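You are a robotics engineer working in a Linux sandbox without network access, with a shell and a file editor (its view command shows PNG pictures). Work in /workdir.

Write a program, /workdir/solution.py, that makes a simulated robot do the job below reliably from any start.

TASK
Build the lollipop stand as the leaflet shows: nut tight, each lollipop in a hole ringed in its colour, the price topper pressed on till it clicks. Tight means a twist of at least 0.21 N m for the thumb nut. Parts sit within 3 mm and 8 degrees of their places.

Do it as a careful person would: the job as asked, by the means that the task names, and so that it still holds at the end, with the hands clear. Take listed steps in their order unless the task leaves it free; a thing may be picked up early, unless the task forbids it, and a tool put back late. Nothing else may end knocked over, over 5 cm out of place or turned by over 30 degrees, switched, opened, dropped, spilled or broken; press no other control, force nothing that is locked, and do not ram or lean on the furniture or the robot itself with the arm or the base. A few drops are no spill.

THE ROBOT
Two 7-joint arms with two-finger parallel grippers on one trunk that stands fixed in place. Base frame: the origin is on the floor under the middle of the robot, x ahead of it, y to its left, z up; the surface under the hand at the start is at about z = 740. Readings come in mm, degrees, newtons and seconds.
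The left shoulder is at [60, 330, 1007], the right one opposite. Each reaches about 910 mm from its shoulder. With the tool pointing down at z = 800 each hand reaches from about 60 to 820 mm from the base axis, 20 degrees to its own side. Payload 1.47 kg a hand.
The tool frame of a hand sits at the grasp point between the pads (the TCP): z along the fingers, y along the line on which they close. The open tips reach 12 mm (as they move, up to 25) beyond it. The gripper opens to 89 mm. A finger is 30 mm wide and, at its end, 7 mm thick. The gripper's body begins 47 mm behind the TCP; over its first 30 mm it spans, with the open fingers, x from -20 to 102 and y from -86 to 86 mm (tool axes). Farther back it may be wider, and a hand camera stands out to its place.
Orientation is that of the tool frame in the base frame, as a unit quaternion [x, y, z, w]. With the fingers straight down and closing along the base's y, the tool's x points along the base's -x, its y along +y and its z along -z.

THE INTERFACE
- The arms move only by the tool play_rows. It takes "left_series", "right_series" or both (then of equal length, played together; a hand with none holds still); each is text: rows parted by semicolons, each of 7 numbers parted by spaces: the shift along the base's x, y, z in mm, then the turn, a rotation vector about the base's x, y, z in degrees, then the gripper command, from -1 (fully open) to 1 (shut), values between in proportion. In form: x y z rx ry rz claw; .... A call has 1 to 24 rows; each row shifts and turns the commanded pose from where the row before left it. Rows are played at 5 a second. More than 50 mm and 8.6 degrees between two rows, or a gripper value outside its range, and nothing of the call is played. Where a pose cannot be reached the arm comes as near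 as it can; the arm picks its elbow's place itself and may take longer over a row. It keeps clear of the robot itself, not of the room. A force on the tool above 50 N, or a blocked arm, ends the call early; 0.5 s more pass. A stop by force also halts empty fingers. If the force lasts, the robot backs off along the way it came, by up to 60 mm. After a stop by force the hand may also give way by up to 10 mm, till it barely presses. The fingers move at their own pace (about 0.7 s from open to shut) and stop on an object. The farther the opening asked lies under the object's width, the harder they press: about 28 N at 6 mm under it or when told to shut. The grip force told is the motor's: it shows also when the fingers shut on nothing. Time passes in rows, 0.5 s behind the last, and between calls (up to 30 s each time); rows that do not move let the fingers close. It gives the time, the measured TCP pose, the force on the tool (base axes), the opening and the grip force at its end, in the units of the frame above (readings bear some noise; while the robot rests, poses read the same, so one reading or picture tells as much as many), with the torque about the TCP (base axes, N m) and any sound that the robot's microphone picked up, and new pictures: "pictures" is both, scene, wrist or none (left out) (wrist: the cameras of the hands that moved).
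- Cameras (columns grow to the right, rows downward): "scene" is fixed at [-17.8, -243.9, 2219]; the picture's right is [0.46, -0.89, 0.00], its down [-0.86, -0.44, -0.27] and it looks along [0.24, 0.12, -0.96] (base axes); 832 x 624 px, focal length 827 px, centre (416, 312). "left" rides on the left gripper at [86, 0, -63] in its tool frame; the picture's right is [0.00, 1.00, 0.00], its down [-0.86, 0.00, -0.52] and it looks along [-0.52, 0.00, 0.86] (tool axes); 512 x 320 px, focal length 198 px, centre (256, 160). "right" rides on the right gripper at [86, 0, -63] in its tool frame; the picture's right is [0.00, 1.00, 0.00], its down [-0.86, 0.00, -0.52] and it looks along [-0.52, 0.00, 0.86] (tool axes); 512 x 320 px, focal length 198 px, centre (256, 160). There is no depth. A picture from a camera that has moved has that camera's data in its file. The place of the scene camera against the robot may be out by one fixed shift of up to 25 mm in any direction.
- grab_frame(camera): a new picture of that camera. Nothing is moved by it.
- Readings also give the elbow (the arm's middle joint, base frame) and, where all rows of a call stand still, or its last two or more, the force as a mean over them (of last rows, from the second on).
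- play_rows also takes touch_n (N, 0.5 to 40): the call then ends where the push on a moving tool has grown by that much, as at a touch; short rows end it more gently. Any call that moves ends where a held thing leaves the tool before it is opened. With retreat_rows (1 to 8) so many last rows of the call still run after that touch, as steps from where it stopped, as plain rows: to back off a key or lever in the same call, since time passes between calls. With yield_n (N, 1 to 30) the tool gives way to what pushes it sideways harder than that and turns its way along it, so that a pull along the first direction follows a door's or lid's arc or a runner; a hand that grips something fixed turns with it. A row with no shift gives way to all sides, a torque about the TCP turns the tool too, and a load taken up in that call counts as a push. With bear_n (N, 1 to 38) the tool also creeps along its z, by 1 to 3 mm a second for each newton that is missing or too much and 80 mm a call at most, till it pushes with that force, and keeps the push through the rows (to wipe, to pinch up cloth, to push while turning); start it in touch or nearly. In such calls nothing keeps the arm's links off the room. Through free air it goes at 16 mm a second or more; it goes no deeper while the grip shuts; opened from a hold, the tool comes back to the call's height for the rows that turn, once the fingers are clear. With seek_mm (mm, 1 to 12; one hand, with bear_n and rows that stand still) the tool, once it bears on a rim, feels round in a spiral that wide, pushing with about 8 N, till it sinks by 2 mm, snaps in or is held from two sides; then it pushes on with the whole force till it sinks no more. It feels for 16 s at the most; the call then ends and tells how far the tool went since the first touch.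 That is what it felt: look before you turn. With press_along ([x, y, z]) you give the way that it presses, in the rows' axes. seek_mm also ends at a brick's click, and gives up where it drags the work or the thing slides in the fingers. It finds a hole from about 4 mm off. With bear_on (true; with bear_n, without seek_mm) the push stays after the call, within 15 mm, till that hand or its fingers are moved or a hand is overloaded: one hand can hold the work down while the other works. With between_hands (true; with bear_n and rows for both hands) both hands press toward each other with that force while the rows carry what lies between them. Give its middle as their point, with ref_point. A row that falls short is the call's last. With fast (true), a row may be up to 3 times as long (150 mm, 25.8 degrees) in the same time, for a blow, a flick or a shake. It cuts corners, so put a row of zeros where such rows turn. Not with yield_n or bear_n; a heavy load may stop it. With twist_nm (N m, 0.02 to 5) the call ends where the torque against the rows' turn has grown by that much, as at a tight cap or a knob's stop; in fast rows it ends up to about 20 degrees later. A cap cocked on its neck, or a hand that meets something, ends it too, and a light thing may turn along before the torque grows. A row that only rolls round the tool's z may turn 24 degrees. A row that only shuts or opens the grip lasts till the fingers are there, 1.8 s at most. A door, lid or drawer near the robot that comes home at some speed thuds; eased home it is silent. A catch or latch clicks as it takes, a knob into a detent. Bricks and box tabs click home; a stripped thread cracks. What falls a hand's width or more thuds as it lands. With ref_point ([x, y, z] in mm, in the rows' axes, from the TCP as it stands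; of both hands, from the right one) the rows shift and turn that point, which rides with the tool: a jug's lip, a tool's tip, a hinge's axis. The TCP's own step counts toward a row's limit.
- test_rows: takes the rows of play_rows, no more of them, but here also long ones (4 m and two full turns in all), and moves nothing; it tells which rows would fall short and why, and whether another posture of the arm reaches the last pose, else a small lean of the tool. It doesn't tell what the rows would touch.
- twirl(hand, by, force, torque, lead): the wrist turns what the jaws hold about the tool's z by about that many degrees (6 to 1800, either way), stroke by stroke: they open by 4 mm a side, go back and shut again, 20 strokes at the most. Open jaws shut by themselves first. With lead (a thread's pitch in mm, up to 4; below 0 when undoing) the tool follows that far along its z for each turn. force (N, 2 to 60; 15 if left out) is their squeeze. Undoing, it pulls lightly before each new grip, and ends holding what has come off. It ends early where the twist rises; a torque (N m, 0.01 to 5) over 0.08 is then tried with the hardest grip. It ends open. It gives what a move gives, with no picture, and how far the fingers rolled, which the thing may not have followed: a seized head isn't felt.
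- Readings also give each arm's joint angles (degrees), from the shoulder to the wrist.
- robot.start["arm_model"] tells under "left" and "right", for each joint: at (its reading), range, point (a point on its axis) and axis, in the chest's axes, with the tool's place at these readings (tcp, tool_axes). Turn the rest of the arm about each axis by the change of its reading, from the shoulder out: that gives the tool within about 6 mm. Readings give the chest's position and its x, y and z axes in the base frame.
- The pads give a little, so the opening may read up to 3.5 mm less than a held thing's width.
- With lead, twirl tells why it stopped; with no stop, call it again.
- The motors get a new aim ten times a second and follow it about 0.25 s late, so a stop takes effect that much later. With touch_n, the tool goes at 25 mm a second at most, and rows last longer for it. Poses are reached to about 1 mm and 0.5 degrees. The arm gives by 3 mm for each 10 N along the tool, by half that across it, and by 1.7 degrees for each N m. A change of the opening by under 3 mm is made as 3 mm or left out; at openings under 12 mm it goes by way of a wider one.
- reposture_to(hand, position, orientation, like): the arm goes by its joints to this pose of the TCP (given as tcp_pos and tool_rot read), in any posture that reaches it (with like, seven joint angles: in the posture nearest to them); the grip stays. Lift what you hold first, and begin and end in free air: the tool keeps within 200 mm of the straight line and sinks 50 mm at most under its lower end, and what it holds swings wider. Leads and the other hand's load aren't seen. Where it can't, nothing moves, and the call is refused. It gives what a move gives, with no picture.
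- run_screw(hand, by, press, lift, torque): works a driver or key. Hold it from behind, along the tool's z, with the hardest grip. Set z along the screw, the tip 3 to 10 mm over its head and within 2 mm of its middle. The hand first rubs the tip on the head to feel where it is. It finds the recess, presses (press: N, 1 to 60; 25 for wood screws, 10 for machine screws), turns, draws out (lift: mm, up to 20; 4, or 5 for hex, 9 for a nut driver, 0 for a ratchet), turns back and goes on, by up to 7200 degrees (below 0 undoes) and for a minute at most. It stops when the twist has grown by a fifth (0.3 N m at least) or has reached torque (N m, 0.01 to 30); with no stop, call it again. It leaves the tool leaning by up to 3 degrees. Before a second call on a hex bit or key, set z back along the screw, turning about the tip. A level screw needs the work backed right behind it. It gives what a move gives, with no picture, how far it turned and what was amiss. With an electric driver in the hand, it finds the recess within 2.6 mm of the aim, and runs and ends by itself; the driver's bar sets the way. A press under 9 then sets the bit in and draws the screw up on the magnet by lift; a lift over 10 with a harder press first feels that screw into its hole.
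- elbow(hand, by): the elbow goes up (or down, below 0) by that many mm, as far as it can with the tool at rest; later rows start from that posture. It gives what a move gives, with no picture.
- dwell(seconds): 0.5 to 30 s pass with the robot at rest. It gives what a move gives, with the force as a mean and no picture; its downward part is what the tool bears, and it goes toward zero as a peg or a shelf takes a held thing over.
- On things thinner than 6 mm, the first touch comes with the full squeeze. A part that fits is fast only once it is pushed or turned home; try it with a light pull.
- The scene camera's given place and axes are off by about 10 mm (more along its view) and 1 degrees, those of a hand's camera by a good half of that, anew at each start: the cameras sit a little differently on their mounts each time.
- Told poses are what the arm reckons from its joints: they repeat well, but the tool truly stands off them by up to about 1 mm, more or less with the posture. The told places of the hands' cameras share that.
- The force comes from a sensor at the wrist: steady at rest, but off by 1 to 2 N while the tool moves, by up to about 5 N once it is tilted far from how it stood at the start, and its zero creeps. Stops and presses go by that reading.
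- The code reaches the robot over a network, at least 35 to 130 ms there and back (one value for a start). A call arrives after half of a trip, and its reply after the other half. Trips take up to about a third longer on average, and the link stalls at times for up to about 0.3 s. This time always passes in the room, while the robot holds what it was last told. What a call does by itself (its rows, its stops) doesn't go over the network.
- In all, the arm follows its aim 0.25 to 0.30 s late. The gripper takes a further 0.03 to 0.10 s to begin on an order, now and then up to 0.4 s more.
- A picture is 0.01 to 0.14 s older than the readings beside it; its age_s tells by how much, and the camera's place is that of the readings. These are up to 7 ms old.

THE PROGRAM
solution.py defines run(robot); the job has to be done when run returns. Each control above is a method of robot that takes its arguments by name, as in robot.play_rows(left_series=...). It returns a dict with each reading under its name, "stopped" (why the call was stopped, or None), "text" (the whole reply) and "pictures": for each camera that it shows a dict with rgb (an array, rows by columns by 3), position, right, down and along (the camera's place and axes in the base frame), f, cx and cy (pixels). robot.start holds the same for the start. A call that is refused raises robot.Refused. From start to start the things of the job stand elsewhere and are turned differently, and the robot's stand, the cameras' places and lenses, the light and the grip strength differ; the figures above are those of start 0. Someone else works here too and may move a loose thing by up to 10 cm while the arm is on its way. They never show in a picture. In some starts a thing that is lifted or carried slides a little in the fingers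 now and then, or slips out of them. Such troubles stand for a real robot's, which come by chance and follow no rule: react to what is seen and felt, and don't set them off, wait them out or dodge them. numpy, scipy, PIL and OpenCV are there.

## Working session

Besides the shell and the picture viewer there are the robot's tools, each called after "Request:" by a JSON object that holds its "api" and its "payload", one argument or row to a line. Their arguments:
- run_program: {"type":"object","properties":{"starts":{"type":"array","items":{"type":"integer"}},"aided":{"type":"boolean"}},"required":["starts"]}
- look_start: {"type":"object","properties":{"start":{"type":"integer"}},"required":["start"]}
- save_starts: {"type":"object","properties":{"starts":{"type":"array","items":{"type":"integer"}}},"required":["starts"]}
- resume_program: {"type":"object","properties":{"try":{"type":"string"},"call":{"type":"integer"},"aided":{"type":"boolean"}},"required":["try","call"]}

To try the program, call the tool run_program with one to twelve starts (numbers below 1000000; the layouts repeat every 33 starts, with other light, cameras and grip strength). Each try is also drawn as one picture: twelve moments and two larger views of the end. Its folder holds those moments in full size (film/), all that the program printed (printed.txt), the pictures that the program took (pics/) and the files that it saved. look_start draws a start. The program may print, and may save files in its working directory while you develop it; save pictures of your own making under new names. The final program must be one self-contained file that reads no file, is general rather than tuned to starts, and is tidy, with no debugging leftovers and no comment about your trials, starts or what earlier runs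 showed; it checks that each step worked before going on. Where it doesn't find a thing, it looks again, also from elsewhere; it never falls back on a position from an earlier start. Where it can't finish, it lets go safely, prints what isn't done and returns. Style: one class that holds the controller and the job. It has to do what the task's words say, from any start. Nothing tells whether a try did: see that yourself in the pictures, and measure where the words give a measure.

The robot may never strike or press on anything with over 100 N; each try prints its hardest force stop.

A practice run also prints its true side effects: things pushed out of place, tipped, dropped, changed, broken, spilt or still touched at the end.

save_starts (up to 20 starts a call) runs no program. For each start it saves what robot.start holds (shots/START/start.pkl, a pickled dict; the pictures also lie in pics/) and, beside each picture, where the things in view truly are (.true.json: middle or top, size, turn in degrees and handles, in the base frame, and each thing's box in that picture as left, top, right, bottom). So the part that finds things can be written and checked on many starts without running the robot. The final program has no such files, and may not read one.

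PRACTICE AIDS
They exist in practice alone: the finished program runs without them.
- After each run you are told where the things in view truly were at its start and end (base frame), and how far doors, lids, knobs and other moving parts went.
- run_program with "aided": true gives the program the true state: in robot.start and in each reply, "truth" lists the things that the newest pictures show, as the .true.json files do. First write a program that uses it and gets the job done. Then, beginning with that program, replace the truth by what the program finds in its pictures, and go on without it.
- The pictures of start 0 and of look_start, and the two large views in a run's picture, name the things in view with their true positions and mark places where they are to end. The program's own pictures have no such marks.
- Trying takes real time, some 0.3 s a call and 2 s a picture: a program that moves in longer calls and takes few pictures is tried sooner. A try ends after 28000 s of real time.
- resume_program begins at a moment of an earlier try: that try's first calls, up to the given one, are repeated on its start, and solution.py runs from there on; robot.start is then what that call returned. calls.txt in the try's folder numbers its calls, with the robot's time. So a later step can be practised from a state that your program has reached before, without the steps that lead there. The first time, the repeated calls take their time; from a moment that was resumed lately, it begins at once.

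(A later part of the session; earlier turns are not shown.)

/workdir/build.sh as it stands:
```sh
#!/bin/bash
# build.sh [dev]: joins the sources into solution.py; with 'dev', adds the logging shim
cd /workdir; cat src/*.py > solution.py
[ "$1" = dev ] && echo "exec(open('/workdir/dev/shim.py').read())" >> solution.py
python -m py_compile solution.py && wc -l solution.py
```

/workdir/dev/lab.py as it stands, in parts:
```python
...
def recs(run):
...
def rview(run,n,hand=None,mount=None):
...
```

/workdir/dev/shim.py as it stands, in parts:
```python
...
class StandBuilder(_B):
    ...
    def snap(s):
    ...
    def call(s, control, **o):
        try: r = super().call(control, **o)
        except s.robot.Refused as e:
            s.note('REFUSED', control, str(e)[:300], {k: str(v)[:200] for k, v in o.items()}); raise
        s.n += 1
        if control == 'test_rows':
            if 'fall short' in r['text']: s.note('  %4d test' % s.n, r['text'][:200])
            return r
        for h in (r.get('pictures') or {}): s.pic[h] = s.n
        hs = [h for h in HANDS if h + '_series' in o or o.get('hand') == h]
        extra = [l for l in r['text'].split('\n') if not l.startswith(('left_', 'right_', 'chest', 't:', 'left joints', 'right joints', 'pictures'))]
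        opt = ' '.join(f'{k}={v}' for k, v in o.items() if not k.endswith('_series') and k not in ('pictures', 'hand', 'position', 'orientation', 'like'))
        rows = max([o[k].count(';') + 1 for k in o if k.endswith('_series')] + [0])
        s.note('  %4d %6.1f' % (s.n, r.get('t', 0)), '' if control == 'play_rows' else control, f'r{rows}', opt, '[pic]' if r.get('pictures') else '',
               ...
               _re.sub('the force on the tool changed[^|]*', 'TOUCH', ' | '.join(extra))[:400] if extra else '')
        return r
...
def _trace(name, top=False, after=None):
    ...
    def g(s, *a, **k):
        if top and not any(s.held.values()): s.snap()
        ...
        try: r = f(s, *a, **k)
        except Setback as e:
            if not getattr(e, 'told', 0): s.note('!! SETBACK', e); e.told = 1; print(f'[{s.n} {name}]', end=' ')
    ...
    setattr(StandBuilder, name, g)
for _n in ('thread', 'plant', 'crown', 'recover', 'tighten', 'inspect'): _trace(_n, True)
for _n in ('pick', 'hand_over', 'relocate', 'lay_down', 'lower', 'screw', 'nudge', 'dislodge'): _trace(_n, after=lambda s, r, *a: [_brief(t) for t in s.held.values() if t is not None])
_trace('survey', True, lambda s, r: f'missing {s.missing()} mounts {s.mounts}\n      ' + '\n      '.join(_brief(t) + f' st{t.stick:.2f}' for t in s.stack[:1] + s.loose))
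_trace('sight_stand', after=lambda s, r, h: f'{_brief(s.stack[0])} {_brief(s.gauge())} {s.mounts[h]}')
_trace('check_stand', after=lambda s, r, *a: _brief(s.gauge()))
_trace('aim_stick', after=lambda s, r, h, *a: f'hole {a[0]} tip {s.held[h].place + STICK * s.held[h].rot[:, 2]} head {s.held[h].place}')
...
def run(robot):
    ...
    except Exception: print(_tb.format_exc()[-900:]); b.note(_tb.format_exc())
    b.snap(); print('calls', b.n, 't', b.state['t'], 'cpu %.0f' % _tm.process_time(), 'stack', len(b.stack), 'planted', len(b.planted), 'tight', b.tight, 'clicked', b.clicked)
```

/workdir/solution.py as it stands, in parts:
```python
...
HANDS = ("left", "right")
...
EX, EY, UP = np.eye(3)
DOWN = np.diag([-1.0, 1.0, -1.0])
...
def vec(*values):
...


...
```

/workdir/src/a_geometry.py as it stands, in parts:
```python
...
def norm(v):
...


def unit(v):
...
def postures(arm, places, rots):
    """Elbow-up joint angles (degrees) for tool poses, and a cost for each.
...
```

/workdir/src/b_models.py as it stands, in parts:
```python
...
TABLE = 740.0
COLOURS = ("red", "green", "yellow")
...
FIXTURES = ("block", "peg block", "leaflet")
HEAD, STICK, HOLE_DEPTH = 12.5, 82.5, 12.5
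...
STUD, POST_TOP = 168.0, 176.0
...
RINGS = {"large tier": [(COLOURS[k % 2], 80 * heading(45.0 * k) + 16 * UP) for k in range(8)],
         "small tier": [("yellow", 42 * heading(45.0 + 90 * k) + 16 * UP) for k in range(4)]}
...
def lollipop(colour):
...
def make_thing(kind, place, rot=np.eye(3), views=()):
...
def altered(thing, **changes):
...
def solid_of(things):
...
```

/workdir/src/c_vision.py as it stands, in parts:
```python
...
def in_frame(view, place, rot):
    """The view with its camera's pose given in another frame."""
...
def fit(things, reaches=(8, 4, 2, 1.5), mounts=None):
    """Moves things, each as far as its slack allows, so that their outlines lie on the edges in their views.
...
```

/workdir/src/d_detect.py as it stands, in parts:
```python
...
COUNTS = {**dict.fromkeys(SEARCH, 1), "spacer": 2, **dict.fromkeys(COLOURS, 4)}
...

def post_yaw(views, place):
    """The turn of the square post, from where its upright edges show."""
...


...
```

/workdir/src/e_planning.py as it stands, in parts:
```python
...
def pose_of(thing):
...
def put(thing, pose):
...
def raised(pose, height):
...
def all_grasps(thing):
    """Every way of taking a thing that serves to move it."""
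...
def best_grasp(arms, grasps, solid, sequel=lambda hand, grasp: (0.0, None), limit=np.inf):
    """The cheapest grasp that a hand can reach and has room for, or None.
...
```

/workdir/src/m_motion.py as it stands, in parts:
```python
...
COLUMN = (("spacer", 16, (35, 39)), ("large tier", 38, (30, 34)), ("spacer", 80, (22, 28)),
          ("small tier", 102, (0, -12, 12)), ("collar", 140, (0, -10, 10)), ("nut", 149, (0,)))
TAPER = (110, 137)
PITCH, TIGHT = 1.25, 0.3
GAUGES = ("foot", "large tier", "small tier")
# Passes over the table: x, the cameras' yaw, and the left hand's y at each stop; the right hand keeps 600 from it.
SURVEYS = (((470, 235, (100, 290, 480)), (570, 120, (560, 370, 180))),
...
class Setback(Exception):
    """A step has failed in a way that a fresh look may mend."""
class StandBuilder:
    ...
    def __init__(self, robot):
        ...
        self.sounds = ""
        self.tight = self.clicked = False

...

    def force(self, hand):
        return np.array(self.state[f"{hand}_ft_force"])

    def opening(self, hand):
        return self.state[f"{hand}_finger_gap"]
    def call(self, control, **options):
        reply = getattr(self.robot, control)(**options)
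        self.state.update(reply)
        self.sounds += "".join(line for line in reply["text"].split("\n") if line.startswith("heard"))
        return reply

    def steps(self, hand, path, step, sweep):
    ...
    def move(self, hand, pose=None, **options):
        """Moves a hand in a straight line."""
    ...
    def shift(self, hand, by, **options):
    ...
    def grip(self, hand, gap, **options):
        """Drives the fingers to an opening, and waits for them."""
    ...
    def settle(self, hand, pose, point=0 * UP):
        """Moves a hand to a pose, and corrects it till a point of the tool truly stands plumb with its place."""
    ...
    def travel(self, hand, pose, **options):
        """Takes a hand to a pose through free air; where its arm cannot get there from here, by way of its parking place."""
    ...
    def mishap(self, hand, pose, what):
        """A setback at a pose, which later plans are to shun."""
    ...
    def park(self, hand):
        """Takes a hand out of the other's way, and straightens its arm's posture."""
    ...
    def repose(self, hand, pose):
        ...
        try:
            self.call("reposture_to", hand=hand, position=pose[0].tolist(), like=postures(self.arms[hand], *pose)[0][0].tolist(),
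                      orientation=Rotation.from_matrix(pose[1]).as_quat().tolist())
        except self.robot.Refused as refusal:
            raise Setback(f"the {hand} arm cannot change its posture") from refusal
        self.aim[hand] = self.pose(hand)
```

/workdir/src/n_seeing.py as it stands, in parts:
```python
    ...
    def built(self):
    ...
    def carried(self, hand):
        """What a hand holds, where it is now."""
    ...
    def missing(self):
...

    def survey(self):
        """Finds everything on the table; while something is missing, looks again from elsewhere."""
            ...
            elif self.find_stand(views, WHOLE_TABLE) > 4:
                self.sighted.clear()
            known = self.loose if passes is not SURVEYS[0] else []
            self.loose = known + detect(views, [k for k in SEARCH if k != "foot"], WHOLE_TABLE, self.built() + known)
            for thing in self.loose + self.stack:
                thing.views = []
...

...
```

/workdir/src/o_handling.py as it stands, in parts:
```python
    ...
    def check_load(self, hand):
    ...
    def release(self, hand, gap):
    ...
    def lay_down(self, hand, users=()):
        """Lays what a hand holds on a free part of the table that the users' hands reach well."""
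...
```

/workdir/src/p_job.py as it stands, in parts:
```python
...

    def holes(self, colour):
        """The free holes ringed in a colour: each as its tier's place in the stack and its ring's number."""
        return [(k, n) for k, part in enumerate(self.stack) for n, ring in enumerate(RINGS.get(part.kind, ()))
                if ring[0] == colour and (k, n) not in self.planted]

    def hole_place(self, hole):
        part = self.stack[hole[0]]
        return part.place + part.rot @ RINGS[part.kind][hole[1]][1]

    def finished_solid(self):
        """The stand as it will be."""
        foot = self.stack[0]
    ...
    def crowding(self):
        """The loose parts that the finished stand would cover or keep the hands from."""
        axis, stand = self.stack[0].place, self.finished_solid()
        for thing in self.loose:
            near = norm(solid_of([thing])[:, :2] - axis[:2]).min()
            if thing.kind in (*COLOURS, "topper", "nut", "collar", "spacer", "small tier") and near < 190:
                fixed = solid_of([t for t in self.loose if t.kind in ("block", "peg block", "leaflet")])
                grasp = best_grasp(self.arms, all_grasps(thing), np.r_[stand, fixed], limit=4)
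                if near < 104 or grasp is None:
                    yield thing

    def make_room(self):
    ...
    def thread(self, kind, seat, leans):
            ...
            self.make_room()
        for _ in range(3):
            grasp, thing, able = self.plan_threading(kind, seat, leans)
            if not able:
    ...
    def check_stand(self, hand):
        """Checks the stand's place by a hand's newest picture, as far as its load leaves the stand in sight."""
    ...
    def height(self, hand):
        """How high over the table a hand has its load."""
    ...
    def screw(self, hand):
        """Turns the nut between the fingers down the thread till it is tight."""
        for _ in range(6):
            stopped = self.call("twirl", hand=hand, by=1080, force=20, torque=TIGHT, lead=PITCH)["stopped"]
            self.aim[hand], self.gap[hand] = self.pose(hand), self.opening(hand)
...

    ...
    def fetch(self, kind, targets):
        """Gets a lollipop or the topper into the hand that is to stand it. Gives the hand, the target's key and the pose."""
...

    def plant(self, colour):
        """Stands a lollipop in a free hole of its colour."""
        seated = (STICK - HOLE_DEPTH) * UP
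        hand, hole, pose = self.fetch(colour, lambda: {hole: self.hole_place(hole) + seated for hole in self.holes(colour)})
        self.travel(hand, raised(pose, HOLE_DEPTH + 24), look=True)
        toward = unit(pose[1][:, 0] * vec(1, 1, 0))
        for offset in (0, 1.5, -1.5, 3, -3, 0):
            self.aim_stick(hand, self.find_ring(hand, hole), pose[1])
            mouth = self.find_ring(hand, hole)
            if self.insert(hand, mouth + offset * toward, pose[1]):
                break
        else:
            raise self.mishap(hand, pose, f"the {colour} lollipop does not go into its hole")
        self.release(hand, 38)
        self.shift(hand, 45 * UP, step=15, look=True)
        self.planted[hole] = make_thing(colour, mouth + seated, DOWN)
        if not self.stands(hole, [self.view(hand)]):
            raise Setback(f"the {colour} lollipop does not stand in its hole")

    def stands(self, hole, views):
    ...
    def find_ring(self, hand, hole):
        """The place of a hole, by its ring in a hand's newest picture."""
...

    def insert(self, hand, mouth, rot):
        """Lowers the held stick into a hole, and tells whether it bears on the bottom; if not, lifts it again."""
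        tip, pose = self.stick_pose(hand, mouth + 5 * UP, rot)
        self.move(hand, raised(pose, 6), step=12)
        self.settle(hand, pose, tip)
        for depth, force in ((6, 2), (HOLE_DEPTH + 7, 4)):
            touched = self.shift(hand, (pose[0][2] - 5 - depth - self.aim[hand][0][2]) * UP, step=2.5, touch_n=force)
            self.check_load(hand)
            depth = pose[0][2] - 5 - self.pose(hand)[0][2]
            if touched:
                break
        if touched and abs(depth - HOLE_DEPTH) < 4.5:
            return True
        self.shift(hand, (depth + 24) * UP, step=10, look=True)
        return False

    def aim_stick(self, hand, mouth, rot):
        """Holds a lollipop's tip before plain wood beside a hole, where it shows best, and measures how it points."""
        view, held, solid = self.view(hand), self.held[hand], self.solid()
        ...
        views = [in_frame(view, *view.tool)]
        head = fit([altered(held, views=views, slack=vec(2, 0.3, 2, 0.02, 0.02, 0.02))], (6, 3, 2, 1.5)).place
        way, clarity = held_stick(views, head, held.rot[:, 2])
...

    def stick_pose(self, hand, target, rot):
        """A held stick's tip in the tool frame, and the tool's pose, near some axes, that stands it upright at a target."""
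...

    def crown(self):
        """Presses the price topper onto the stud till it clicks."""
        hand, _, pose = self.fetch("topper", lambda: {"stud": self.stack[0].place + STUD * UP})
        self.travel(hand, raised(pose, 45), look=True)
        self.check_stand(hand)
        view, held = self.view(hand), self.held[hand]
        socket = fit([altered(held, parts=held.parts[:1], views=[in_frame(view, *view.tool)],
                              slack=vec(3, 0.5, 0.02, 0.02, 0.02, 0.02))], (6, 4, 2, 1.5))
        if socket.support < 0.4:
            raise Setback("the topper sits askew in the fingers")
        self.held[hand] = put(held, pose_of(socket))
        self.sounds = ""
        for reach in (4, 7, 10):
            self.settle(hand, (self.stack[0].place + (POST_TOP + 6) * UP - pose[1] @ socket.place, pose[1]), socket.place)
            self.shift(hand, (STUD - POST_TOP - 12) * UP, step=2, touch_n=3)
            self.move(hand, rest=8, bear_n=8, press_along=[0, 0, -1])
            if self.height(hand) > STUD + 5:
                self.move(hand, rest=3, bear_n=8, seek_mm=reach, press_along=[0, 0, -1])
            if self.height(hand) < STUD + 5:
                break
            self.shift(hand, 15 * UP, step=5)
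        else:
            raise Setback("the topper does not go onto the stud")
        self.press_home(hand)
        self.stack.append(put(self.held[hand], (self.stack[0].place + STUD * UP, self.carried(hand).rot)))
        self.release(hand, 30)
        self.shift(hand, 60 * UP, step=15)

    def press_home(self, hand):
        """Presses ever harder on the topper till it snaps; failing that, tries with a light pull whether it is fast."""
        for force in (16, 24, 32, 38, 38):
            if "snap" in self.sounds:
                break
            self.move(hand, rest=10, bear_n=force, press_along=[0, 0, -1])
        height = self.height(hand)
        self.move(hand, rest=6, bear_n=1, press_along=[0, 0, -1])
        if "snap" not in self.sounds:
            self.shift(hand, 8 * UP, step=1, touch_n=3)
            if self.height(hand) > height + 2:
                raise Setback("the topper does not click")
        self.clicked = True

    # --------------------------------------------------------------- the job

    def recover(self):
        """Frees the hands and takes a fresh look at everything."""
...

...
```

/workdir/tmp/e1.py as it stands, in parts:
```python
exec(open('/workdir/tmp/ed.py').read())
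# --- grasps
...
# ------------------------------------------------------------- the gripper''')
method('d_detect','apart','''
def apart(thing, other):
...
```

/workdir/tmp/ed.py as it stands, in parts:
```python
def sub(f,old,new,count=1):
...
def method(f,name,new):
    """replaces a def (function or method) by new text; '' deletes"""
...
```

```bash
cd /workdir && cat > tmp/e2.py <<'E'
exec(open('/workdir/tmp/ed.py').read())
sub('m_motion','''        reply = getattr(self.robot, control)(**options)
''','''        try:
            reply = getattr(self.robot, control)(**options)
        except self.robot.Refused as refusal:
            raise Setback(f"{control} was refused ({refusal})") from refusal
''')
sub('m_motion','''        try:
            self.call("reposture_to", hand=hand, position=pose[0].tolist(), like=postures(self.arms[hand], *pose)[0][0].tolist(),
                      orientation=Rotation.from_matrix(pose[1]).as_quat().tolist())
        except self.robot.Refused as refusal:
            raise Setback(f"the {hand} arm cannot change its posture") from refusal
''','''        self.call("reposture_to", hand=hand, position=pose[0].tolist(), like=postures(self.arms[hand], *pose)[0][0].tolist(),
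                  orientation=Rotation.from_matrix(pose[1]).as_quat().tolist())
''')
sub('m_motion','''    def force(self, hand):
        return np.array(self.state[f"{hand}_ft_force"])

''','')
sub('p_job','''            if thing.kind in (*COLOURS, "topper", "nut", "collar", "spacer", "small tier") and near < 190:
                fixed = solid_of([t for t in self.loose if t.kind in ("block", "peg block", "leaflet")])
                grasp = best_grasp(self.arms, all_grasps(thing), np.r_[stand, fixed], limit=4)
                if near < 104 or grasp is None:
                    yield thing
''','''            if thing.kind not in (*FIXTURES, "large tier") and near < 190:
                if near < 104 or best_grasp(self.arms, all_grasps(thing), np.r_[stand, fixed], limit=4) is None:
                    yield thing
''')
sub('p_job','''        axis, stand = self.stack[0].place, self.finished_solid()
''','''        axis, stand = self.stack[0].place, self.finished_solid()
        fixed = solid_of([t for t in self.loose if t.kind in FIXTURES])
''')
sub('p_job','''        for _ in range(3):
            grasp, thing, able = self.plan_threading''','''        for _ in range(5):
            grasp, thing, able = self.plan_threading''')
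sub('p_job','''        for _ in range(3):
            grasp, thing = self.plan_passing''','''        for _ in range(6):
            grasp, thing = self.plan_passing''')
method('p_job','plant','''
    def plant(self, colour):
        """Stands a lollipop in a free hole of its colour."""
        hand, hole, pose = self.fetch(colour, lambda: {hole: self.standing(hole).place for hole in self.holes(colour)})
        self.held[hand].slack = vec(1.2, 0.3, 3.5, 0.02, 0.02, 0.02)
        self.travel(hand, raised(pose, HOLE_DEPTH + 30), look=True)
        toward = unit(pose[1][:, 0] * vec(1, 1, 0))
        for offset in (0, 0, 2, -2, 3.5, -3.5):
            self.aim_stick(hand, self.find_ring(hand, hole), pose[1])
            if self.insert(hand, self.find_ring(hand, hole) + offset * toward, pose[1]):
                break
        else:
            raise self.mishap(hand, pose, f"the {colour} lollipop does not go into its hole")
        self.release(hand, 38)
        self.shift(hand, 45 * UP, step=15, look=True)
        self.planted[hole] = self.standing(hole)
        if shows(self.planted[hole], [self.view(hand)]) is False:
            raise Setback(f"the {colour} lollipop does not stand in its hole")
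''')
method('p_job','stands','')
method('p_job','insert','''
    def insert(self, hand, mouth, rot):
        """Lowers the held stick into a hole, and tells whether it bears on the bottom.

        If it meets the tier's top instead, that tells just how far it stands out from the hand, and it is lifted again."""
        tip, pose = self.stick_pose(hand, mouth, rot)
        self.move(hand, raised(pose, 13), step=12)
        self.settle(hand, raised(pose, 7), tip)
        touched = self.shift(hand, -(HOLE_DEPTH + 14) * UP, step=2.5, touch_n=3)
        self.check_load(hand)
        depth, held = pose[0][2] - self.pose(hand)[0][2], self.held[hand]
        if touched and depth > 7:
            return True
        if touched:
            self.held[hand] = altered(held, place=held.place - (depth + 1) * held.rot[:, 2], slack=vec(2, 0.3, 0.3, 0.02, 0.02, 0.02))
        self.shift(hand, (max(depth, 0) + 26) * UP, step=10, look=True)
        return False
''')
sub('p_job','''fit([altered(held, views=views, slack=vec(2, 0.3, 2, 0.02, 0.02, 0.02))], (6, 3, 2, 1.5)).place''','''fit([altered(held, views=views)], (6, 3, 2, 1.5)).place''')
method('p_job','crown','''
    def crown(self):
        """Presses the price topper onto the stud till it clicks.

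        It first sets the socket's rim on the stud, to feel how far the socket stands out from the hand."""
        hand, _, (place, rot) = self.fetch("topper", lambda: {"stud": self.stack[0].place + STUD * UP})
        self.travel(hand, raised((place, rot), 45), look=True)
        self.check_stand(hand)
        view = self.view(hand)
        self.find_socket(hand, view)
        self.touch_stud(hand, rot, 8 * rot[:, 1], 10)
        self.held[hand].place = self.held[hand].place + (POST_TOP - self.height(hand)) * UP @ rot
        self.find_socket(hand, view)
        self.sounds = ""
        for reach in (4, 7, 10):
            self.shift(hand, (POST_TOP + 4 - self.height(hand)) * UP, step=5)
            self.touch_stud(hand, rot, 0 * UP, 4)
            self.move(hand, rest=8, bear_n=8, press_along=[0, 0, -1])
            if self.height(hand) > POST_TOP - 4:
                self.move(hand, rest=3, bear_n=8, seek_mm=reach, press_along=[0, 0, -1])
            if self.height(hand) < POST_TOP - 4:
                break
        else:
            raise Setback("the topper does not go onto the stud")
        self.press_home(hand)
        self.stack.append(put(self.held[hand], (self.stack[0].place + STUD * UP, self.carried(hand).rot)))
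        self.release(hand, 30)
        self.shift(hand, 60 * UP, step=15)

    def find_socket(self, hand, view):
        """Measures in a view how far the held topper's socket lies off the tool's axis."""
        held = self.held[hand]
        socket = fit([altered(held, parts=held.parts[:1], views=[in_frame(view, *view.tool)],
                              slack=vec(4, 0.5, 0.02, 0.02, 0.02, 0.02))], (6, 4, 2, 1.5))
        if socket.support < 0.3:
            raise Setback("the topper sits askew in the fingers")
        self.held[hand] = put(held, pose_of(socket))

    def touch_stud(self, hand, rot, aside, height):
        """Lowers the topper, from a height over the stud and so far aside of it, till it touches."""
        socket = self.held[hand].place
        self.settle(hand, (self.stack[0].place + (POST_TOP + height) * UP + aside - rot @ socket, rot), socket)
        if not self.shift(hand, -(height + 12) * UP, step=2, touch_n=3):
            raise Setback("the topper does not meet the stud")
''')
# holes
method('p_job','holes','''
    def holes(self, colour):
        """The free holes ringed in a colour: each as its tier's place in the stack and its ring's number."""
        return [(k, n) for k, part in enumerate(self.stack) for n, ring in enumerate(RINGS.get(part.kind, ()))
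                if ring[0] == colour and (k, n) not in self.planted]

    def standing(self, hole):
        """A lollipop as it stands in a hole."""
        colour = RINGS[self.stack[hole[0]].kind][hole[1]][0]
        return make_thing(colour, self.hole_place(hole) + (STICK - HOLE_DEPTH) * UP, DOWN)
''')
sub('d_detect','''def post_yaw(''','''def shows(lollipop, views):
    """Whether views show a standing lollipop's head about where it belongs; None if that place is out of their sight."""
    head = fit([altered(lollipop, views=views, slack=vec(30, 30, 1, 0.02, 0.02, 0.02))], (12, 8, 4, 2))
    return None if head.sighted < 8 else bool(head.support > 0.3 and norm(head.place - lollipop.place) < 14)


def post_yaw(''')
sub('n_seeing','''                self.sighted.clear()
''','''                self.sighted.clear()
            if len(self.stack) > len(COLUMN):
                self.count_planted(views)
''')
sub('n_seeing','''    def survey(self):''','''    def count_planted(self, views):
        """Notes in which holes some views show a lollipop."""
        for hole in [*self.planted, *(hole for colour in COLOURS for hole in self.holes(colour))]:
            stands = shows(self.standing(hole), views)
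            if stands:
                self.planted[hole] = self.standing(hole)
            elif stands is False:
                self.planted.pop(hole, None)

    def survey(self):''')
s=open('/workdir/src/p_job.py').read(); i=s.index('    def recover(self):')
open('/workdir/src/p_job.py','w').write(s[:i]+'''    def back_off(self, hand):
        """Takes a hand straight up from whatever it was at."""
        if self.held[hand] is None:
            self.grip(hand, max(self.gap[hand], min(self.opening(hand) + 15, 50)))
        place = self.aim[hand][0]
        near = self.stack and norm(place[:2] - self.stack[0].place[:2]) < 130
        clear = TABLE + (POST_TOP + (105 if self.held[hand] is not None else 70) if near else 110)
        if place[2] < clear:
            self.shift(hand, (clear - place[2]) * UP, step=20)

    def free_hands(self):
        """Lays down what the hands hold, and parks them."""
        for hand in HANDS:
            self.back_off(hand)
        for hand in sorted(HANDS, key=lambda h: self.held[h] is not None):
            if self.held[hand] is not None:
                self.lay_down(hand)
            self.park(hand)

    def persist(self, done, step, *arguments):
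        """Works at a step till it is done; after a setback it frees the hands and takes a fresh look at everything."""
        setbacks, troubled = 0, False
        while troubled or not done():
            try:
                if troubled:
                    self.free_hands()
                    self.survey()
                    troubled = False
                else:
                    step(*arguments)
                    setbacks = 0
            except Setback as setback:
                print(f"Setback: {setback}.")
                setbacks, troubled = setbacks + 1, True
                if setbacks > PATIENCE:
                    raise

    def undone(self):
        """What is still to do."""
        tasks = [f"put the {kind} on the post" for kind, _, _ in COLUMN[max(len(self.stack) - 1, 0):]]
        tasks += ["tighten the nut"] * (not self.tight)
        for colour in COLOURS:
            count = COUNTS[colour] - sum(t.kind == colour for t in self.planted.values())
            tasks += [f"stand {count} {colour} lollipop(s)"] * (count > 0)
        return tasks + ["press the topper on"] * (len(self.stack) < len(COLUMN) + 2)

    def work(self):
        """Does the leaflet's steps in their order, looks the stand over, and makes good what is missing."""
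        self.persist(lambda: self.stack, self.find_foot)
        for count, part in enumerate(COLUMN, 2):
            self.persist(lambda: len(self.stack) >= count, self.thread, *part)
        for _ in range(3):
            for colour in COLOURS:
                self.persist(lambda: not self.holes(colour), self.plant, colour)
            self.persist(lambda: len(self.stack) > len(COLUMN) + 1, self.crown)
            self.free_hands()
            self.survey()
            if not any(self.holes(colour) for colour in COLOURS):
                return

    def find_foot(self):
        self.survey()
        if not self.stack:
            raise Setback("the stand's foot is not to be seen")

    def let_go(self):
        """Frees the hands; where that fails, sets a load down gently right below its hand."""
        try:
            self.free_hands()
        except Setback:
            for hand in HANDS:
                if self.held[hand] is not None:
                    self.shift(hand, (TABLE - self.aim[hand][0][2]) * UP, step=5, touch_n=2.5)
                    self.release(hand, 50)
                    self.back_off(hand)

    def build(self):
        try:
            self.work()
        except Setback as setback:
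            print(f"Stopping: {setback}.")
        self.let_go()
        print("Not done: " + "; ".join(self.undone()) + "." if self.undone() else "The stand is built.")


def run(robot):
    StandBuilder(robot).build()
''')
sub('m_motion','PITCH, TIGHT = 1.25, 0.3\n','PITCH, TIGHT = 1.25, 0.3\nPATIENCE = 7\n')
sub('p_job','''        self.clicked = True
''','')
sub('m_motion','self.tight = self.clicked = False','self.tight = False')
sub('dev/shim.py',", 'clicked', b.clicked","")
sub('dev/shim.py',"except s.robot.Refused as e:","except Setback as e:")
sub('dev/shim.py',"'recover', 'tighten', 'inspect'","'free_hands'")
sub('dev/shim.py',"_trace('check_stand'","_trace('find_socket', after=lambda s, r, h, *a: f'{s.held[h].place}')\n_trace('check_stand'")
sub('dev/shim.py',"f'missing {s.missing()} mounts","f'missing {s.missing()} planted {len(s.planted)} mounts")
E
python tmp/e2.py && ./build.sh dev && cat > tmp/cp.py <<'E'
exec(open('/workdir/dev/lab.py').read())
for run,a,b in (('023_start47',424,447),('023_start45',523,544),('023_start46',765,850),('023_start45',472,488),('023_start46',899,915)):
    R=[r for r in recs(run) if a<r['n']<=b and r['gap']>80 and r['held'] is None]
    ns=[r['n'] for r in R]; R=[r for r in R if ns.count(r['n'])>=2][:12]
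    V=[rview(run,r['n'],r['hand']) for r in R]; S=snap(run,b+1); o=[]
    for k,p in enumerate(S.stack):
        for n,(c,at) in enumerate(RINGS.get(p.kind,())):
            t=make_thing(c,p.place+p.rot@at+70*UP,DOWN); h=fit([altered(t,views=V,slack=vec(30,30,1,.02,.02,.02))],(12,8,4,2))
            o.append('%s%s %.2f/%.0f'%(c[0],'+' if (k,n) in S.planted else '-',h.support,norm(h.place-t.place)))
    print(run,len(V),*o,sep=' | ')
E
python tmp/cp.py
```

```text
2017 solution.py
023_start47 | 12 | r+ 0.74/3 | g+ 0.77/6 | r+ 0.77/5 | g- 0.05/18 | r+ 0.77/6 | g+ 0.76/6 | r+ 0.78/5 | g+ 0.70/4 | y- 0.13/12 | y- 0.05/11 | y- 0.07/23 | y- 0.08/9
023_start45 | 12 | r+ 0.79/6 | g+ 0.74/1 | r+ 0.77/9 | g+ 0.84/7 | r+ 0.81/7 | g+ 0.72/6 | r+ 0.77/7 | g+ 0.86/7 | y- 0.07/7 | y- 0.08/15 | y- 0.05/6 | y- 0.02/12
023_start46 | 10 | r+ 0.75/7 | g+ 0.59/8 | r+ 0.75/8 | g+ 0.71/7 | r+ 0.71/7 | g+ 0.47/8 | r+ 0.71/6 | g+ 0.67/6 | y+ 0.53/8 | y+ 0.54/8 | y+ 0.57/7 | y+ 0.57/6
023_start45 | 12 | r+ 0.78/6 | g+ 0.73/0 | r+ 0.73/9 | g- 0.03/10 | r+ 0.85/7 | g+ 0.82/6 | r+ 0.81/7 | g+ 0.86/7 | y- 0.08/6 | y- 0.10/15 | y- 0.04/6 | y- 0.02/26
023_start46 | 12 | r+ 0.72/7 | g+ 0.70/8 | r+ 0.77/8 | g+ 0.71/8 | r+ 0.78/9 | g+ 0.37/6 | r+ 0.72/9 | g+ 0.65/8 | y+ 0.71/8 | y+ 0.61/9 | y+ 0.56/7 | y+ 0.66/8
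```

```bash
cd /workdir && python - <<'E'
exec(open('/workdir/tmp/ed.py').read())
sub('d_detect','head.support > 0.3 and','head.support > 0.25 and')
E
./build.sh dev
```

```text
2017 solution.py
```

Request:
{"api": "run_program", "payload": {
  "starts": [41,43,37,33]
}}

```text
start 41: the program ran to its end; ended at 1458 s after 741 calls; force stops 0; side effects: none; picture: runs/024_start41/film.png
truly, at the start (base frame, mm): stand foot middle [421.0, 142.0, 828.0], turned 26.0 degrees; large tier middle [423.0, 433.0, 761.0], turned -155.0 degrees; small tier middle [450.0, 690.0, 759.0], turned 34.0 degrees; spacer middle [731.0, 603.0, 751.0], turned 77.0 degrees; spacer middle [661.0, 510.0, 751.0], turned 85.0 degrees; collar middle [583.0, 135.0, 744.0], turned -59.0 degrees; red lollipop middle [448.0, -98.0, 748.0], turned -97.0 degrees; red lollipop middle [653.0, -149.0, 748.0], turned -165.0 degrees; red lollipop middle [648.0, -74.0, 748.0], turned 99.0 degrees; red lollipop middle [586.0, -288.0, 748.0], turned 144.0 degrees; green lollipop middle [440.0, -304.0, 748.0], turned 106.0 degrees; green lollipop middle [358.0, -296.0, 748.0], turned -133.0 degrees; green lollipop middle [603.0, 59.0, 748.0], turned -81.0 degrees; green lollipop middle [632.0, -204.0, 762.0], turned 86.0 degrees; yellow lollipop middle [261.0, -107.0, 748.0], turned -161.0 degrees; yellow lollipop middle [599.0, -13.0, 748.0], turned 173.0 degrees
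truly, at the end (base frame, mm): stand foot middle [421.0, 141.0, 828.0], turned 25.0 degrees; large tier middle [421.0, 140.0, 799.0], turned -156.0 degrees; small tier middle [421.0, 141.0, 861.0], turned 24.0 degrees; spacer middle [422.0, 141.0, 831.0], turned 47.0 degrees; collar middle [421.0, 141.0, 884.0], turned -66.0 degrees; red lollipop middle [388.0, 210.0, 829.0], turned -166.0 degrees; red lollipop middle [452.0, 70.0, 829.0], turned 15.0 degrees; red lollipop middle [349.0, 111.0, 829.0], turned -59.0 degrees; red lollipop middle [493.0, 173.0, 829.0], turned 105.0 degrees; green lollipop middle [391.0, 69.0, 829.0], turned -29.0 degrees; green lollipop middle [448.0, 213.0, 829.0], turned 156.0 degrees; green lollipop middle [348.0, 168.0, 829.0], turned -121.0 degrees; green lollipop middle [498.0, 110.0, 829.0], turned 63.0 degrees; yellow lollipop middle [383.0, 159.0, 893.0], turned 151.0 degrees; yellow lollipop middle [434.0, 182.0, 893.0], turned 44.0 degrees; yellow lollipop middle [408.0, 104.0, 893.0], turned -43.0 degrees
[541 plant] Setback: the yellow lollipop does not go into its hole.
The stand is built.
calls 741 t 1457.7 cpu 87 stack 8 planted 12 tight True

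start 43: the program ran to its end; ended at 1284 s after 657 calls; force stops 0; side effects: none; picture: runs/024_start43/film.png
truly, at the start (base frame, mm): stand foot middle [470.0, 150.0, 828.0], turned -90.0 degrees; large tier middle [451.0, 374.0, 761.0], turned 85.0 degrees; small tier middle [408.0, 631.0, 759.0], turned -37.0 degrees; spacer middle [594.0, 286.0, 751.0], turned 63.0 degrees; spacer middle [643.0, 455.0, 751.0], turned -37.0 degrees; collar middle [346.0, 142.0, 744.0], turned -11.0 degrees; red lollipop middle [240.0, 40.0, 748.0], turned -14.0 degrees; red lollipop middle [621.0, 10.0, 748.0], turned -135.0 degrees; red lollipop middle [699.0, -250.0, 748.0], turned -46.0 degrees; red lollipop middle [402.0, -304.0, 748.0], turned 65.0 degrees; green lollipop middle [497.0, -361.0, 748.0], turned 76.0 degrees; green lollipop middle [424.0, -146.0, 748.0], turned 92.0 degrees; green lollipop middle [466.0, 18.0, 748.0], turned 9.0 degrees; green lollipop middle [571.0, -364.0, 748.0], turned -152.0 degrees; yellow lollipop middle [362.0, 61.0, 748.0], turned 53.0 degrees; yellow lollipop middle [730.0, -320.0, 748.0], turned -136.0 degrees
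truly, at the end (base frame, mm): stand foot middle [470.0, 150.0, 828.0], turned -90.0 degrees; large tier middle [469.0, 150.0, 799.0], turned 91.0 degrees; small tier middle [470.0, 150.0, 861.0], turned -1.0 degrees; collar middle [469.0, 150.0, 884.0], turned -46.0 degrees; red lollipop middle [546.0, 151.0, 829.0], turned 91.0 degrees; red lollipop middle [468.0, 227.0, 829.0], turned -179.0 degrees; red lollipop middle [468.0, 67.0, 829.0], turned 13.0 degrees; red lollipop middle [392.0, 149.0, 829.0], turned -106.0 degrees; green lollipop middle [415.0, 95.0, 829.0], turned -55.0 degrees; green lollipop middle [415.0, 205.0, 829.0], turned -140.0 degrees; green lollipop middle [525.0, 97.0, 829.0], turned 40.0 degrees; green lollipop middle [523.0, 205.0, 829.0], turned 135.0 degrees; yellow lollipop middle [501.0, 123.0, 893.0], turned -43.0 degrees; yellow lollipop middle [441.0, 124.0, 893.0], turned -43.0 degrees; yellow lollipop middle [500.0, 183.0, 893.0], turned 65.0 degrees; yellow lollipop middle [443.0, 182.0, 893.0], turned 105.0 degrees
The stand is built.
calls 657 t 1283.5 cpu 72 stack 8 planted 12 tight True

start 37: the program ran to its end; ended at 1261 s after 652 calls; force stops 0; side effects: none; picture: runs/024_start37/film.png
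truly, at the start (base frame, mm): stand foot middle [509.0, -61.0, 828.0], turned 180.0 degrees; large tier middle [629.0, 220.0, 761.0], turned 11.0 degrees; small tier middle [427.0, 266.0, 759.0], turned -106.0 degrees; spacer middle [594.0, 374.0, 751.0], turned -12.0 degrees; spacer middle [819.0, 317.0, 751.0], turned 117.0 degrees; collar middle [438.0, 47.0, 744.0], turned -5.0 degrees; red lollipop middle [698.0, -263.0, 748.0], turned -168.0 degrees; red lollipop middle [314.0, -377.0, 741.0], turned 169.0 degrees; red lollipop middle [701.0, -454.0, 748.0], turned 127.0 degrees; red lollipop middle [759.0, -404.0, 748.0], turned 35.0 degrees; green lollipop middle [498.0, -501.0, 748.0], turned 103.0 degrees; green lollipop middle [369.0, -220.0, 748.0], turned 129.0 degrees; green lollipop middle [405.0, -455.0, 748.0], turned -91.0 degrees; green lollipop middle [340.0, -415.0, 747.0], turned 135.0 degrees; yellow lollipop middle [498.0, -230.0, 748.0], turned 28.0 degrees; yellow lollipop middle [476.0, -302.0, 748.0], turned -107.0 degrees
truly, at the end (base frame, mm): stand foot middle [509.0, -61.0, 828.0], turned 180.0 degrees; large tier middle [509.0, -61.0, 799.0], turned -2.0 degrees; small tier middle [509.0, -61.0, 861.0], turned -92.0 degrees; collar middle [509.0, -60.0, 884.0], turned -5.0 degrees; red lollipop middle [585.0, -63.0, 829.0], turned 89.0 degrees; red lollipop middle [510.0, 17.0, 829.0], turned -122.0 degrees; red lollipop middle [432.0, -58.0, 829.0], turned -76.0 degrees; red lollipop middle [504.0, -137.0, 829.0], turned 0.0 degrees; green lollipop middle [568.0, -1.0, 829.0], turned 134.0 degrees; green lollipop middle [456.0, -4.0, 829.0], turned -131.0 degrees; green lollipop middle [561.0, -118.0, 829.0], turned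 57.0 degrees; green lollipop middle [451.0, -111.0, 829.0], turned -48.0 degrees; yellow lollipop middle [481.0, -26.0, 893.0], turned -47.0 degrees; yellow lollipop middle [540.0, -89.0, 893.0], turned -47.0 degrees; yellow lollipop middle [478.0, -86.0, 893.0], turned -49.0 degrees; yellow lollipop middle [537.0, -30.0, 893.0], turned 40.0 degrees
The stand is built.
calls 652 t 1260.5 cpu 69 stack 8 planted 12 tight True

start 33: the program ran to its end; ended at 1350 s after 708 calls; force stops 0; side effects: none; picture: runs/024_start33/film.png
truly, at the start (base frame, mm): stand foot middle [470.0, -52.0, 828.0], turned 165.0 degrees; large tier middle [512.0, 197.0, 761.0], turned -73.0 degrees; small tier middle [522.0, 471.0, 759.0], turned 68.0 degrees; spacer middle [688.0, 376.0, 751.0], turned 69.0 degrees; spacer middle [437.0, 363.0, 751.0], turned -77.0 degrees; collar middle [356.0, 278.0, 744.0], turned 1.0 degrees; red lollipop middle [489.0, -458.0, 748.0], turned -156.0 degrees; red lollipop middle [361.0, -241.0, 748.0], turned 159.0 degrees; red lollipop middle [599.0, -170.0, 748.0], turned -14.0 degrees; red lollipop middle [735.0, -308.0, 748.0], turned -131.0 degrees; green lollipop middle [461.0, -234.0, 748.0], turned -168.0 degrees; green lollipop middle [537.0, -255.0, 748.0], turned -101.0 degrees; green lollipop middle [317.0, -412.0, 751.0], turned 23.0 degrees; green lollipop middle [623.0, 4.0, 748.0], turned 178.0 degrees; yellow lollipop middle [325.0, -32.0, 748.0], turned -126.0 degrees; yellow lollipop middle [583.0, -423.0, 748.0], turned -104.0 degrees
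truly, at the end (base frame, mm): stand foot middle [469.0, -52.0, 828.0], turned 165.0 degrees; large tier middle [470.0, -52.0, 799.0], turned -105.0 degrees; small tier middle [469.0, -52.0, 861.0], turned 75.0 degrees; collar middle [470.0, -51.0, 884.0], turned 0.0 degrees; red lollipop middle [395.0, -31.0, 829.0], turned -86.0 degrees; red lollipop middle [488.0, 27.0, 829.0], turned 170.0 degrees; red lollipop middle [449.0, -125.0, 829.0], turned -15.0 degrees; red lollipop middle [551.0, -72.0, 829.0], turned 74.0 degrees; green lollipop middle [430.0, 18.0, 829.0], turned -154.0 degrees; green lollipop middle [538.0, -13.0, 829.0], turned 119.0 degrees; green lollipop middle [403.0, -89.0, 829.0], turned -58.0 degrees; green lollipop middle [508.0, -121.0, 829.0], turned -132.0 degrees; yellow lollipop middle [435.0, -71.0, 893.0], turned -154.0 degrees; yellow lollipop middle [493.0, -86.0, 893.0], turned -50.0 degrees; yellow lollipop middle [450.0, -13.0, 893.0], turned -39.0 degrees; yellow lollipop middle [505.0, -28.0, 893.0], turned 10.0 degrees
[391 pick] Setback: the green has slipped out of the left hand.
The stand is built.
calls 708 t 1349.5 cpu 88 stack 8 planted 12 tight True
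```

```bash
cd /workdir && sed -i 's/touch_n=\[24\]/touch_n=[234]/; s/touch_n=(2|4)/touch_n=(2|3|4)/' tmp/ins.py; cat tmp/ins.py; for r in runs/024_*; do echo == $r; awk '/# crown/{f=1} f' $r/log.txt | grep -E "touch_n=3|bear_n|SETBACK|find_socket " | grep -v "^##" | sed -E 's/ J\[[^]]*\] e[0-9]+//; s/press_along=\[0, 0, -1\]//; s/ M\[[^]]*\]//; s/stopped in row.*TOUCH/T/' | cut -c1-150 | head -24; done
```

```text
import sys,re,glob
for run in sys.argv[1:]:
  for d in sorted(glob.glob(f'/workdir/runs/{run}*')):
    L=open(d+'/log.txt').read().split('\n'); out=[]
    for i,l in enumerate(L):
        if l.startswith('# plant'): out.append('\n'+l[8:])
        elif l.startswith('# crown'): out.append('\ncrown')
        elif '=> aim_stick' in l: out.append(' tip'+re.sub(' +',' ',re.search(r'tip (\[.*?\])',l).group(1))+'h'+re.search(r'head \[.*?([-\d.]+) *\]',l).group(1))
        elif 'touch_n=2 ' in l or 'touch_n=4 ' in l and 'touch_n=2 ' in L[i-1]:
            m=re.search(r'^ *(\d+).*? ([lr]) \[.*?,.*?,(.*?)\] g(\S+) F(\[.*?\])',l)
            if 'TOUCH' in l or 'touch_n=4' in l: out.append(f' |{m[1]}{m[2]} z{m[3]}'+('T' if 'TOUCH' in l else '')+('!' if 'touch_n=2' in l else ''))
        if 'heard' in l: out.append(' HEARD'+l.split('heard')[1][:20]+'@'+l.split()[0])
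        if 'SETBACK' in l: out.append(' '+l[:70])
    print(d[14:],''.join(out))
== runs/024_start33
   => find_socket [-6.4 -0.2 80. ] cpu0.0
   681 1302.1  r11 touch_n=3  l [460.6,-56.2,992.9] g4.8 F[0.6,-0.1,0.2] T
   => find_socket [-4.6 -0.3 76.9] cpu0.0
   685 1306.6  r8 touch_n=3  l [468.1,-57.5,992.7] g4.8 F[0.4,0.1,-0.3] T
   686 1309.0  r9 bear_n=8   l [468.3,-57.7,985.0] g4.8 F[-2.5,0.3,9.1] 
   687 1311.8  r11 bear_n=16   l [467.9,-57.8,984.0] g4.8 F[-5.0,3.3,16.3] heard: snap
   688 1313.9  r7 bear_n=1   l [467.9,-57.7,984.0] g4.8 F[-0.5,-2.3,0.7] 
== runs/024_start37
   => find_socket [-1.7  0.4 80. ] cpu0.0
   623 1204.6  r11 touch_n=3  l [501.2,-62.7,991.7] g4.9 F[0.6,-0.5,0.3] T
   => find_socket [ 0.6  0.4 75.7] cpu0.0
   628 1210.6  r8 touch_n=3  l [509.1,-60.7,984.1] g4.9 F[-0.3,-0.7,0.4] T
   629 1213.1  r9 bear_n=8   l [509.0,-60.8,983.9] g4.9 F[-1.2,0.4,7.0] 
   630 1215.9  r11 bear_n=16   l [509.2,-61.0,983.8] g4.9 F[-4.2,2.4,15.6] 
   631 1218.7  r11 bear_n=24   l [509.4,-61.3,983.7] g4.9 F[-4.8,4.3,23.9] 
   632 1221.5  r11 bear_n=32   l [509.0,-60.9,982.7] g4.9 F[-9.9,9.6,32.0] heard: snap
   633 1223.5  r7 bear_n=1   l [509.0,-60.8,982.7] g4.9 F[-2.1,0.1,0.7] 
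== runs/024_start41
   => find_socket [-0.8  0.2 80. ] cpu0.0
   713 1404.3  r11 touch_n=3  l [414.1,136.4,991.7] g4.8 F[0.2,0.2,1.9] T
   => find_socket [ 1.6  0.2 75.7] cpu0.0
   718 1410.5  r8 touch_n=3  l [420.5,141.3,984.0] g4.8 F[0.2,0.1,2.1] T
   719 1413.0  r9 bear_n=8   l [420.8,141.2,983.9] g4.8 F[-2.0,1.2,7.8] 
   720 1415.8  r11 bear_n=16   l [421.1,141.0,983.6] g4.8 F[-4.6,1.0,15.5] 
   721 1418.7  r11 bear_n=24   l [420.8,141.4,982.7] g4.8 F[-8.8,3.8,22.4] heard: snap
   722 1420.7  r7 bear_n=1   l [420.3,141.5,982.7] g4.8 F[-0.9,0.5,0.9] 
== runs/024_start43
   => find_socket [-11.3   0.2  78.9] cpu0.0
   629 1225.4  r11 touch_n=3  l [463.5,151.7,997.2] g5.3 F[-0.4,-0.1,0.4] T
   => find_socket [-12.    0.3  80.4] cpu0.0
   633 1230.0  r8 touch_n=3  l [471.8,151.5,997.4] g5.3 F[-0.4,0.1,0.5] T
   634 1232.4  r9 bear_n=8   l [472.3,151.5,997.3] g5.3 F[-3.4,0.6,9.5] 
   635 1237.8  r4 bear_n=8 seek_mm=4   l [467.5,150.6,990.0] g5.3 F[-0.6,0.3,1.2] the left tool went since the first touch: [-4.9, -1.0, -7.3] | stopp
   636 1240.7  r11 bear_n=16   l [468.3,150.4,989.1] g5.3 F[-4.4,0.5,15.1] 
   637 1243.5  r11 bear_n=24   l [468.4,150.1,988.2] g5.3 F[-6.9,0.1,24.4] heard: snap
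   638 1245.6  r7 bear_n=1   l [467.7,149.8,988.3] g5.3 F[2.6,-2.2,0.9] 
```

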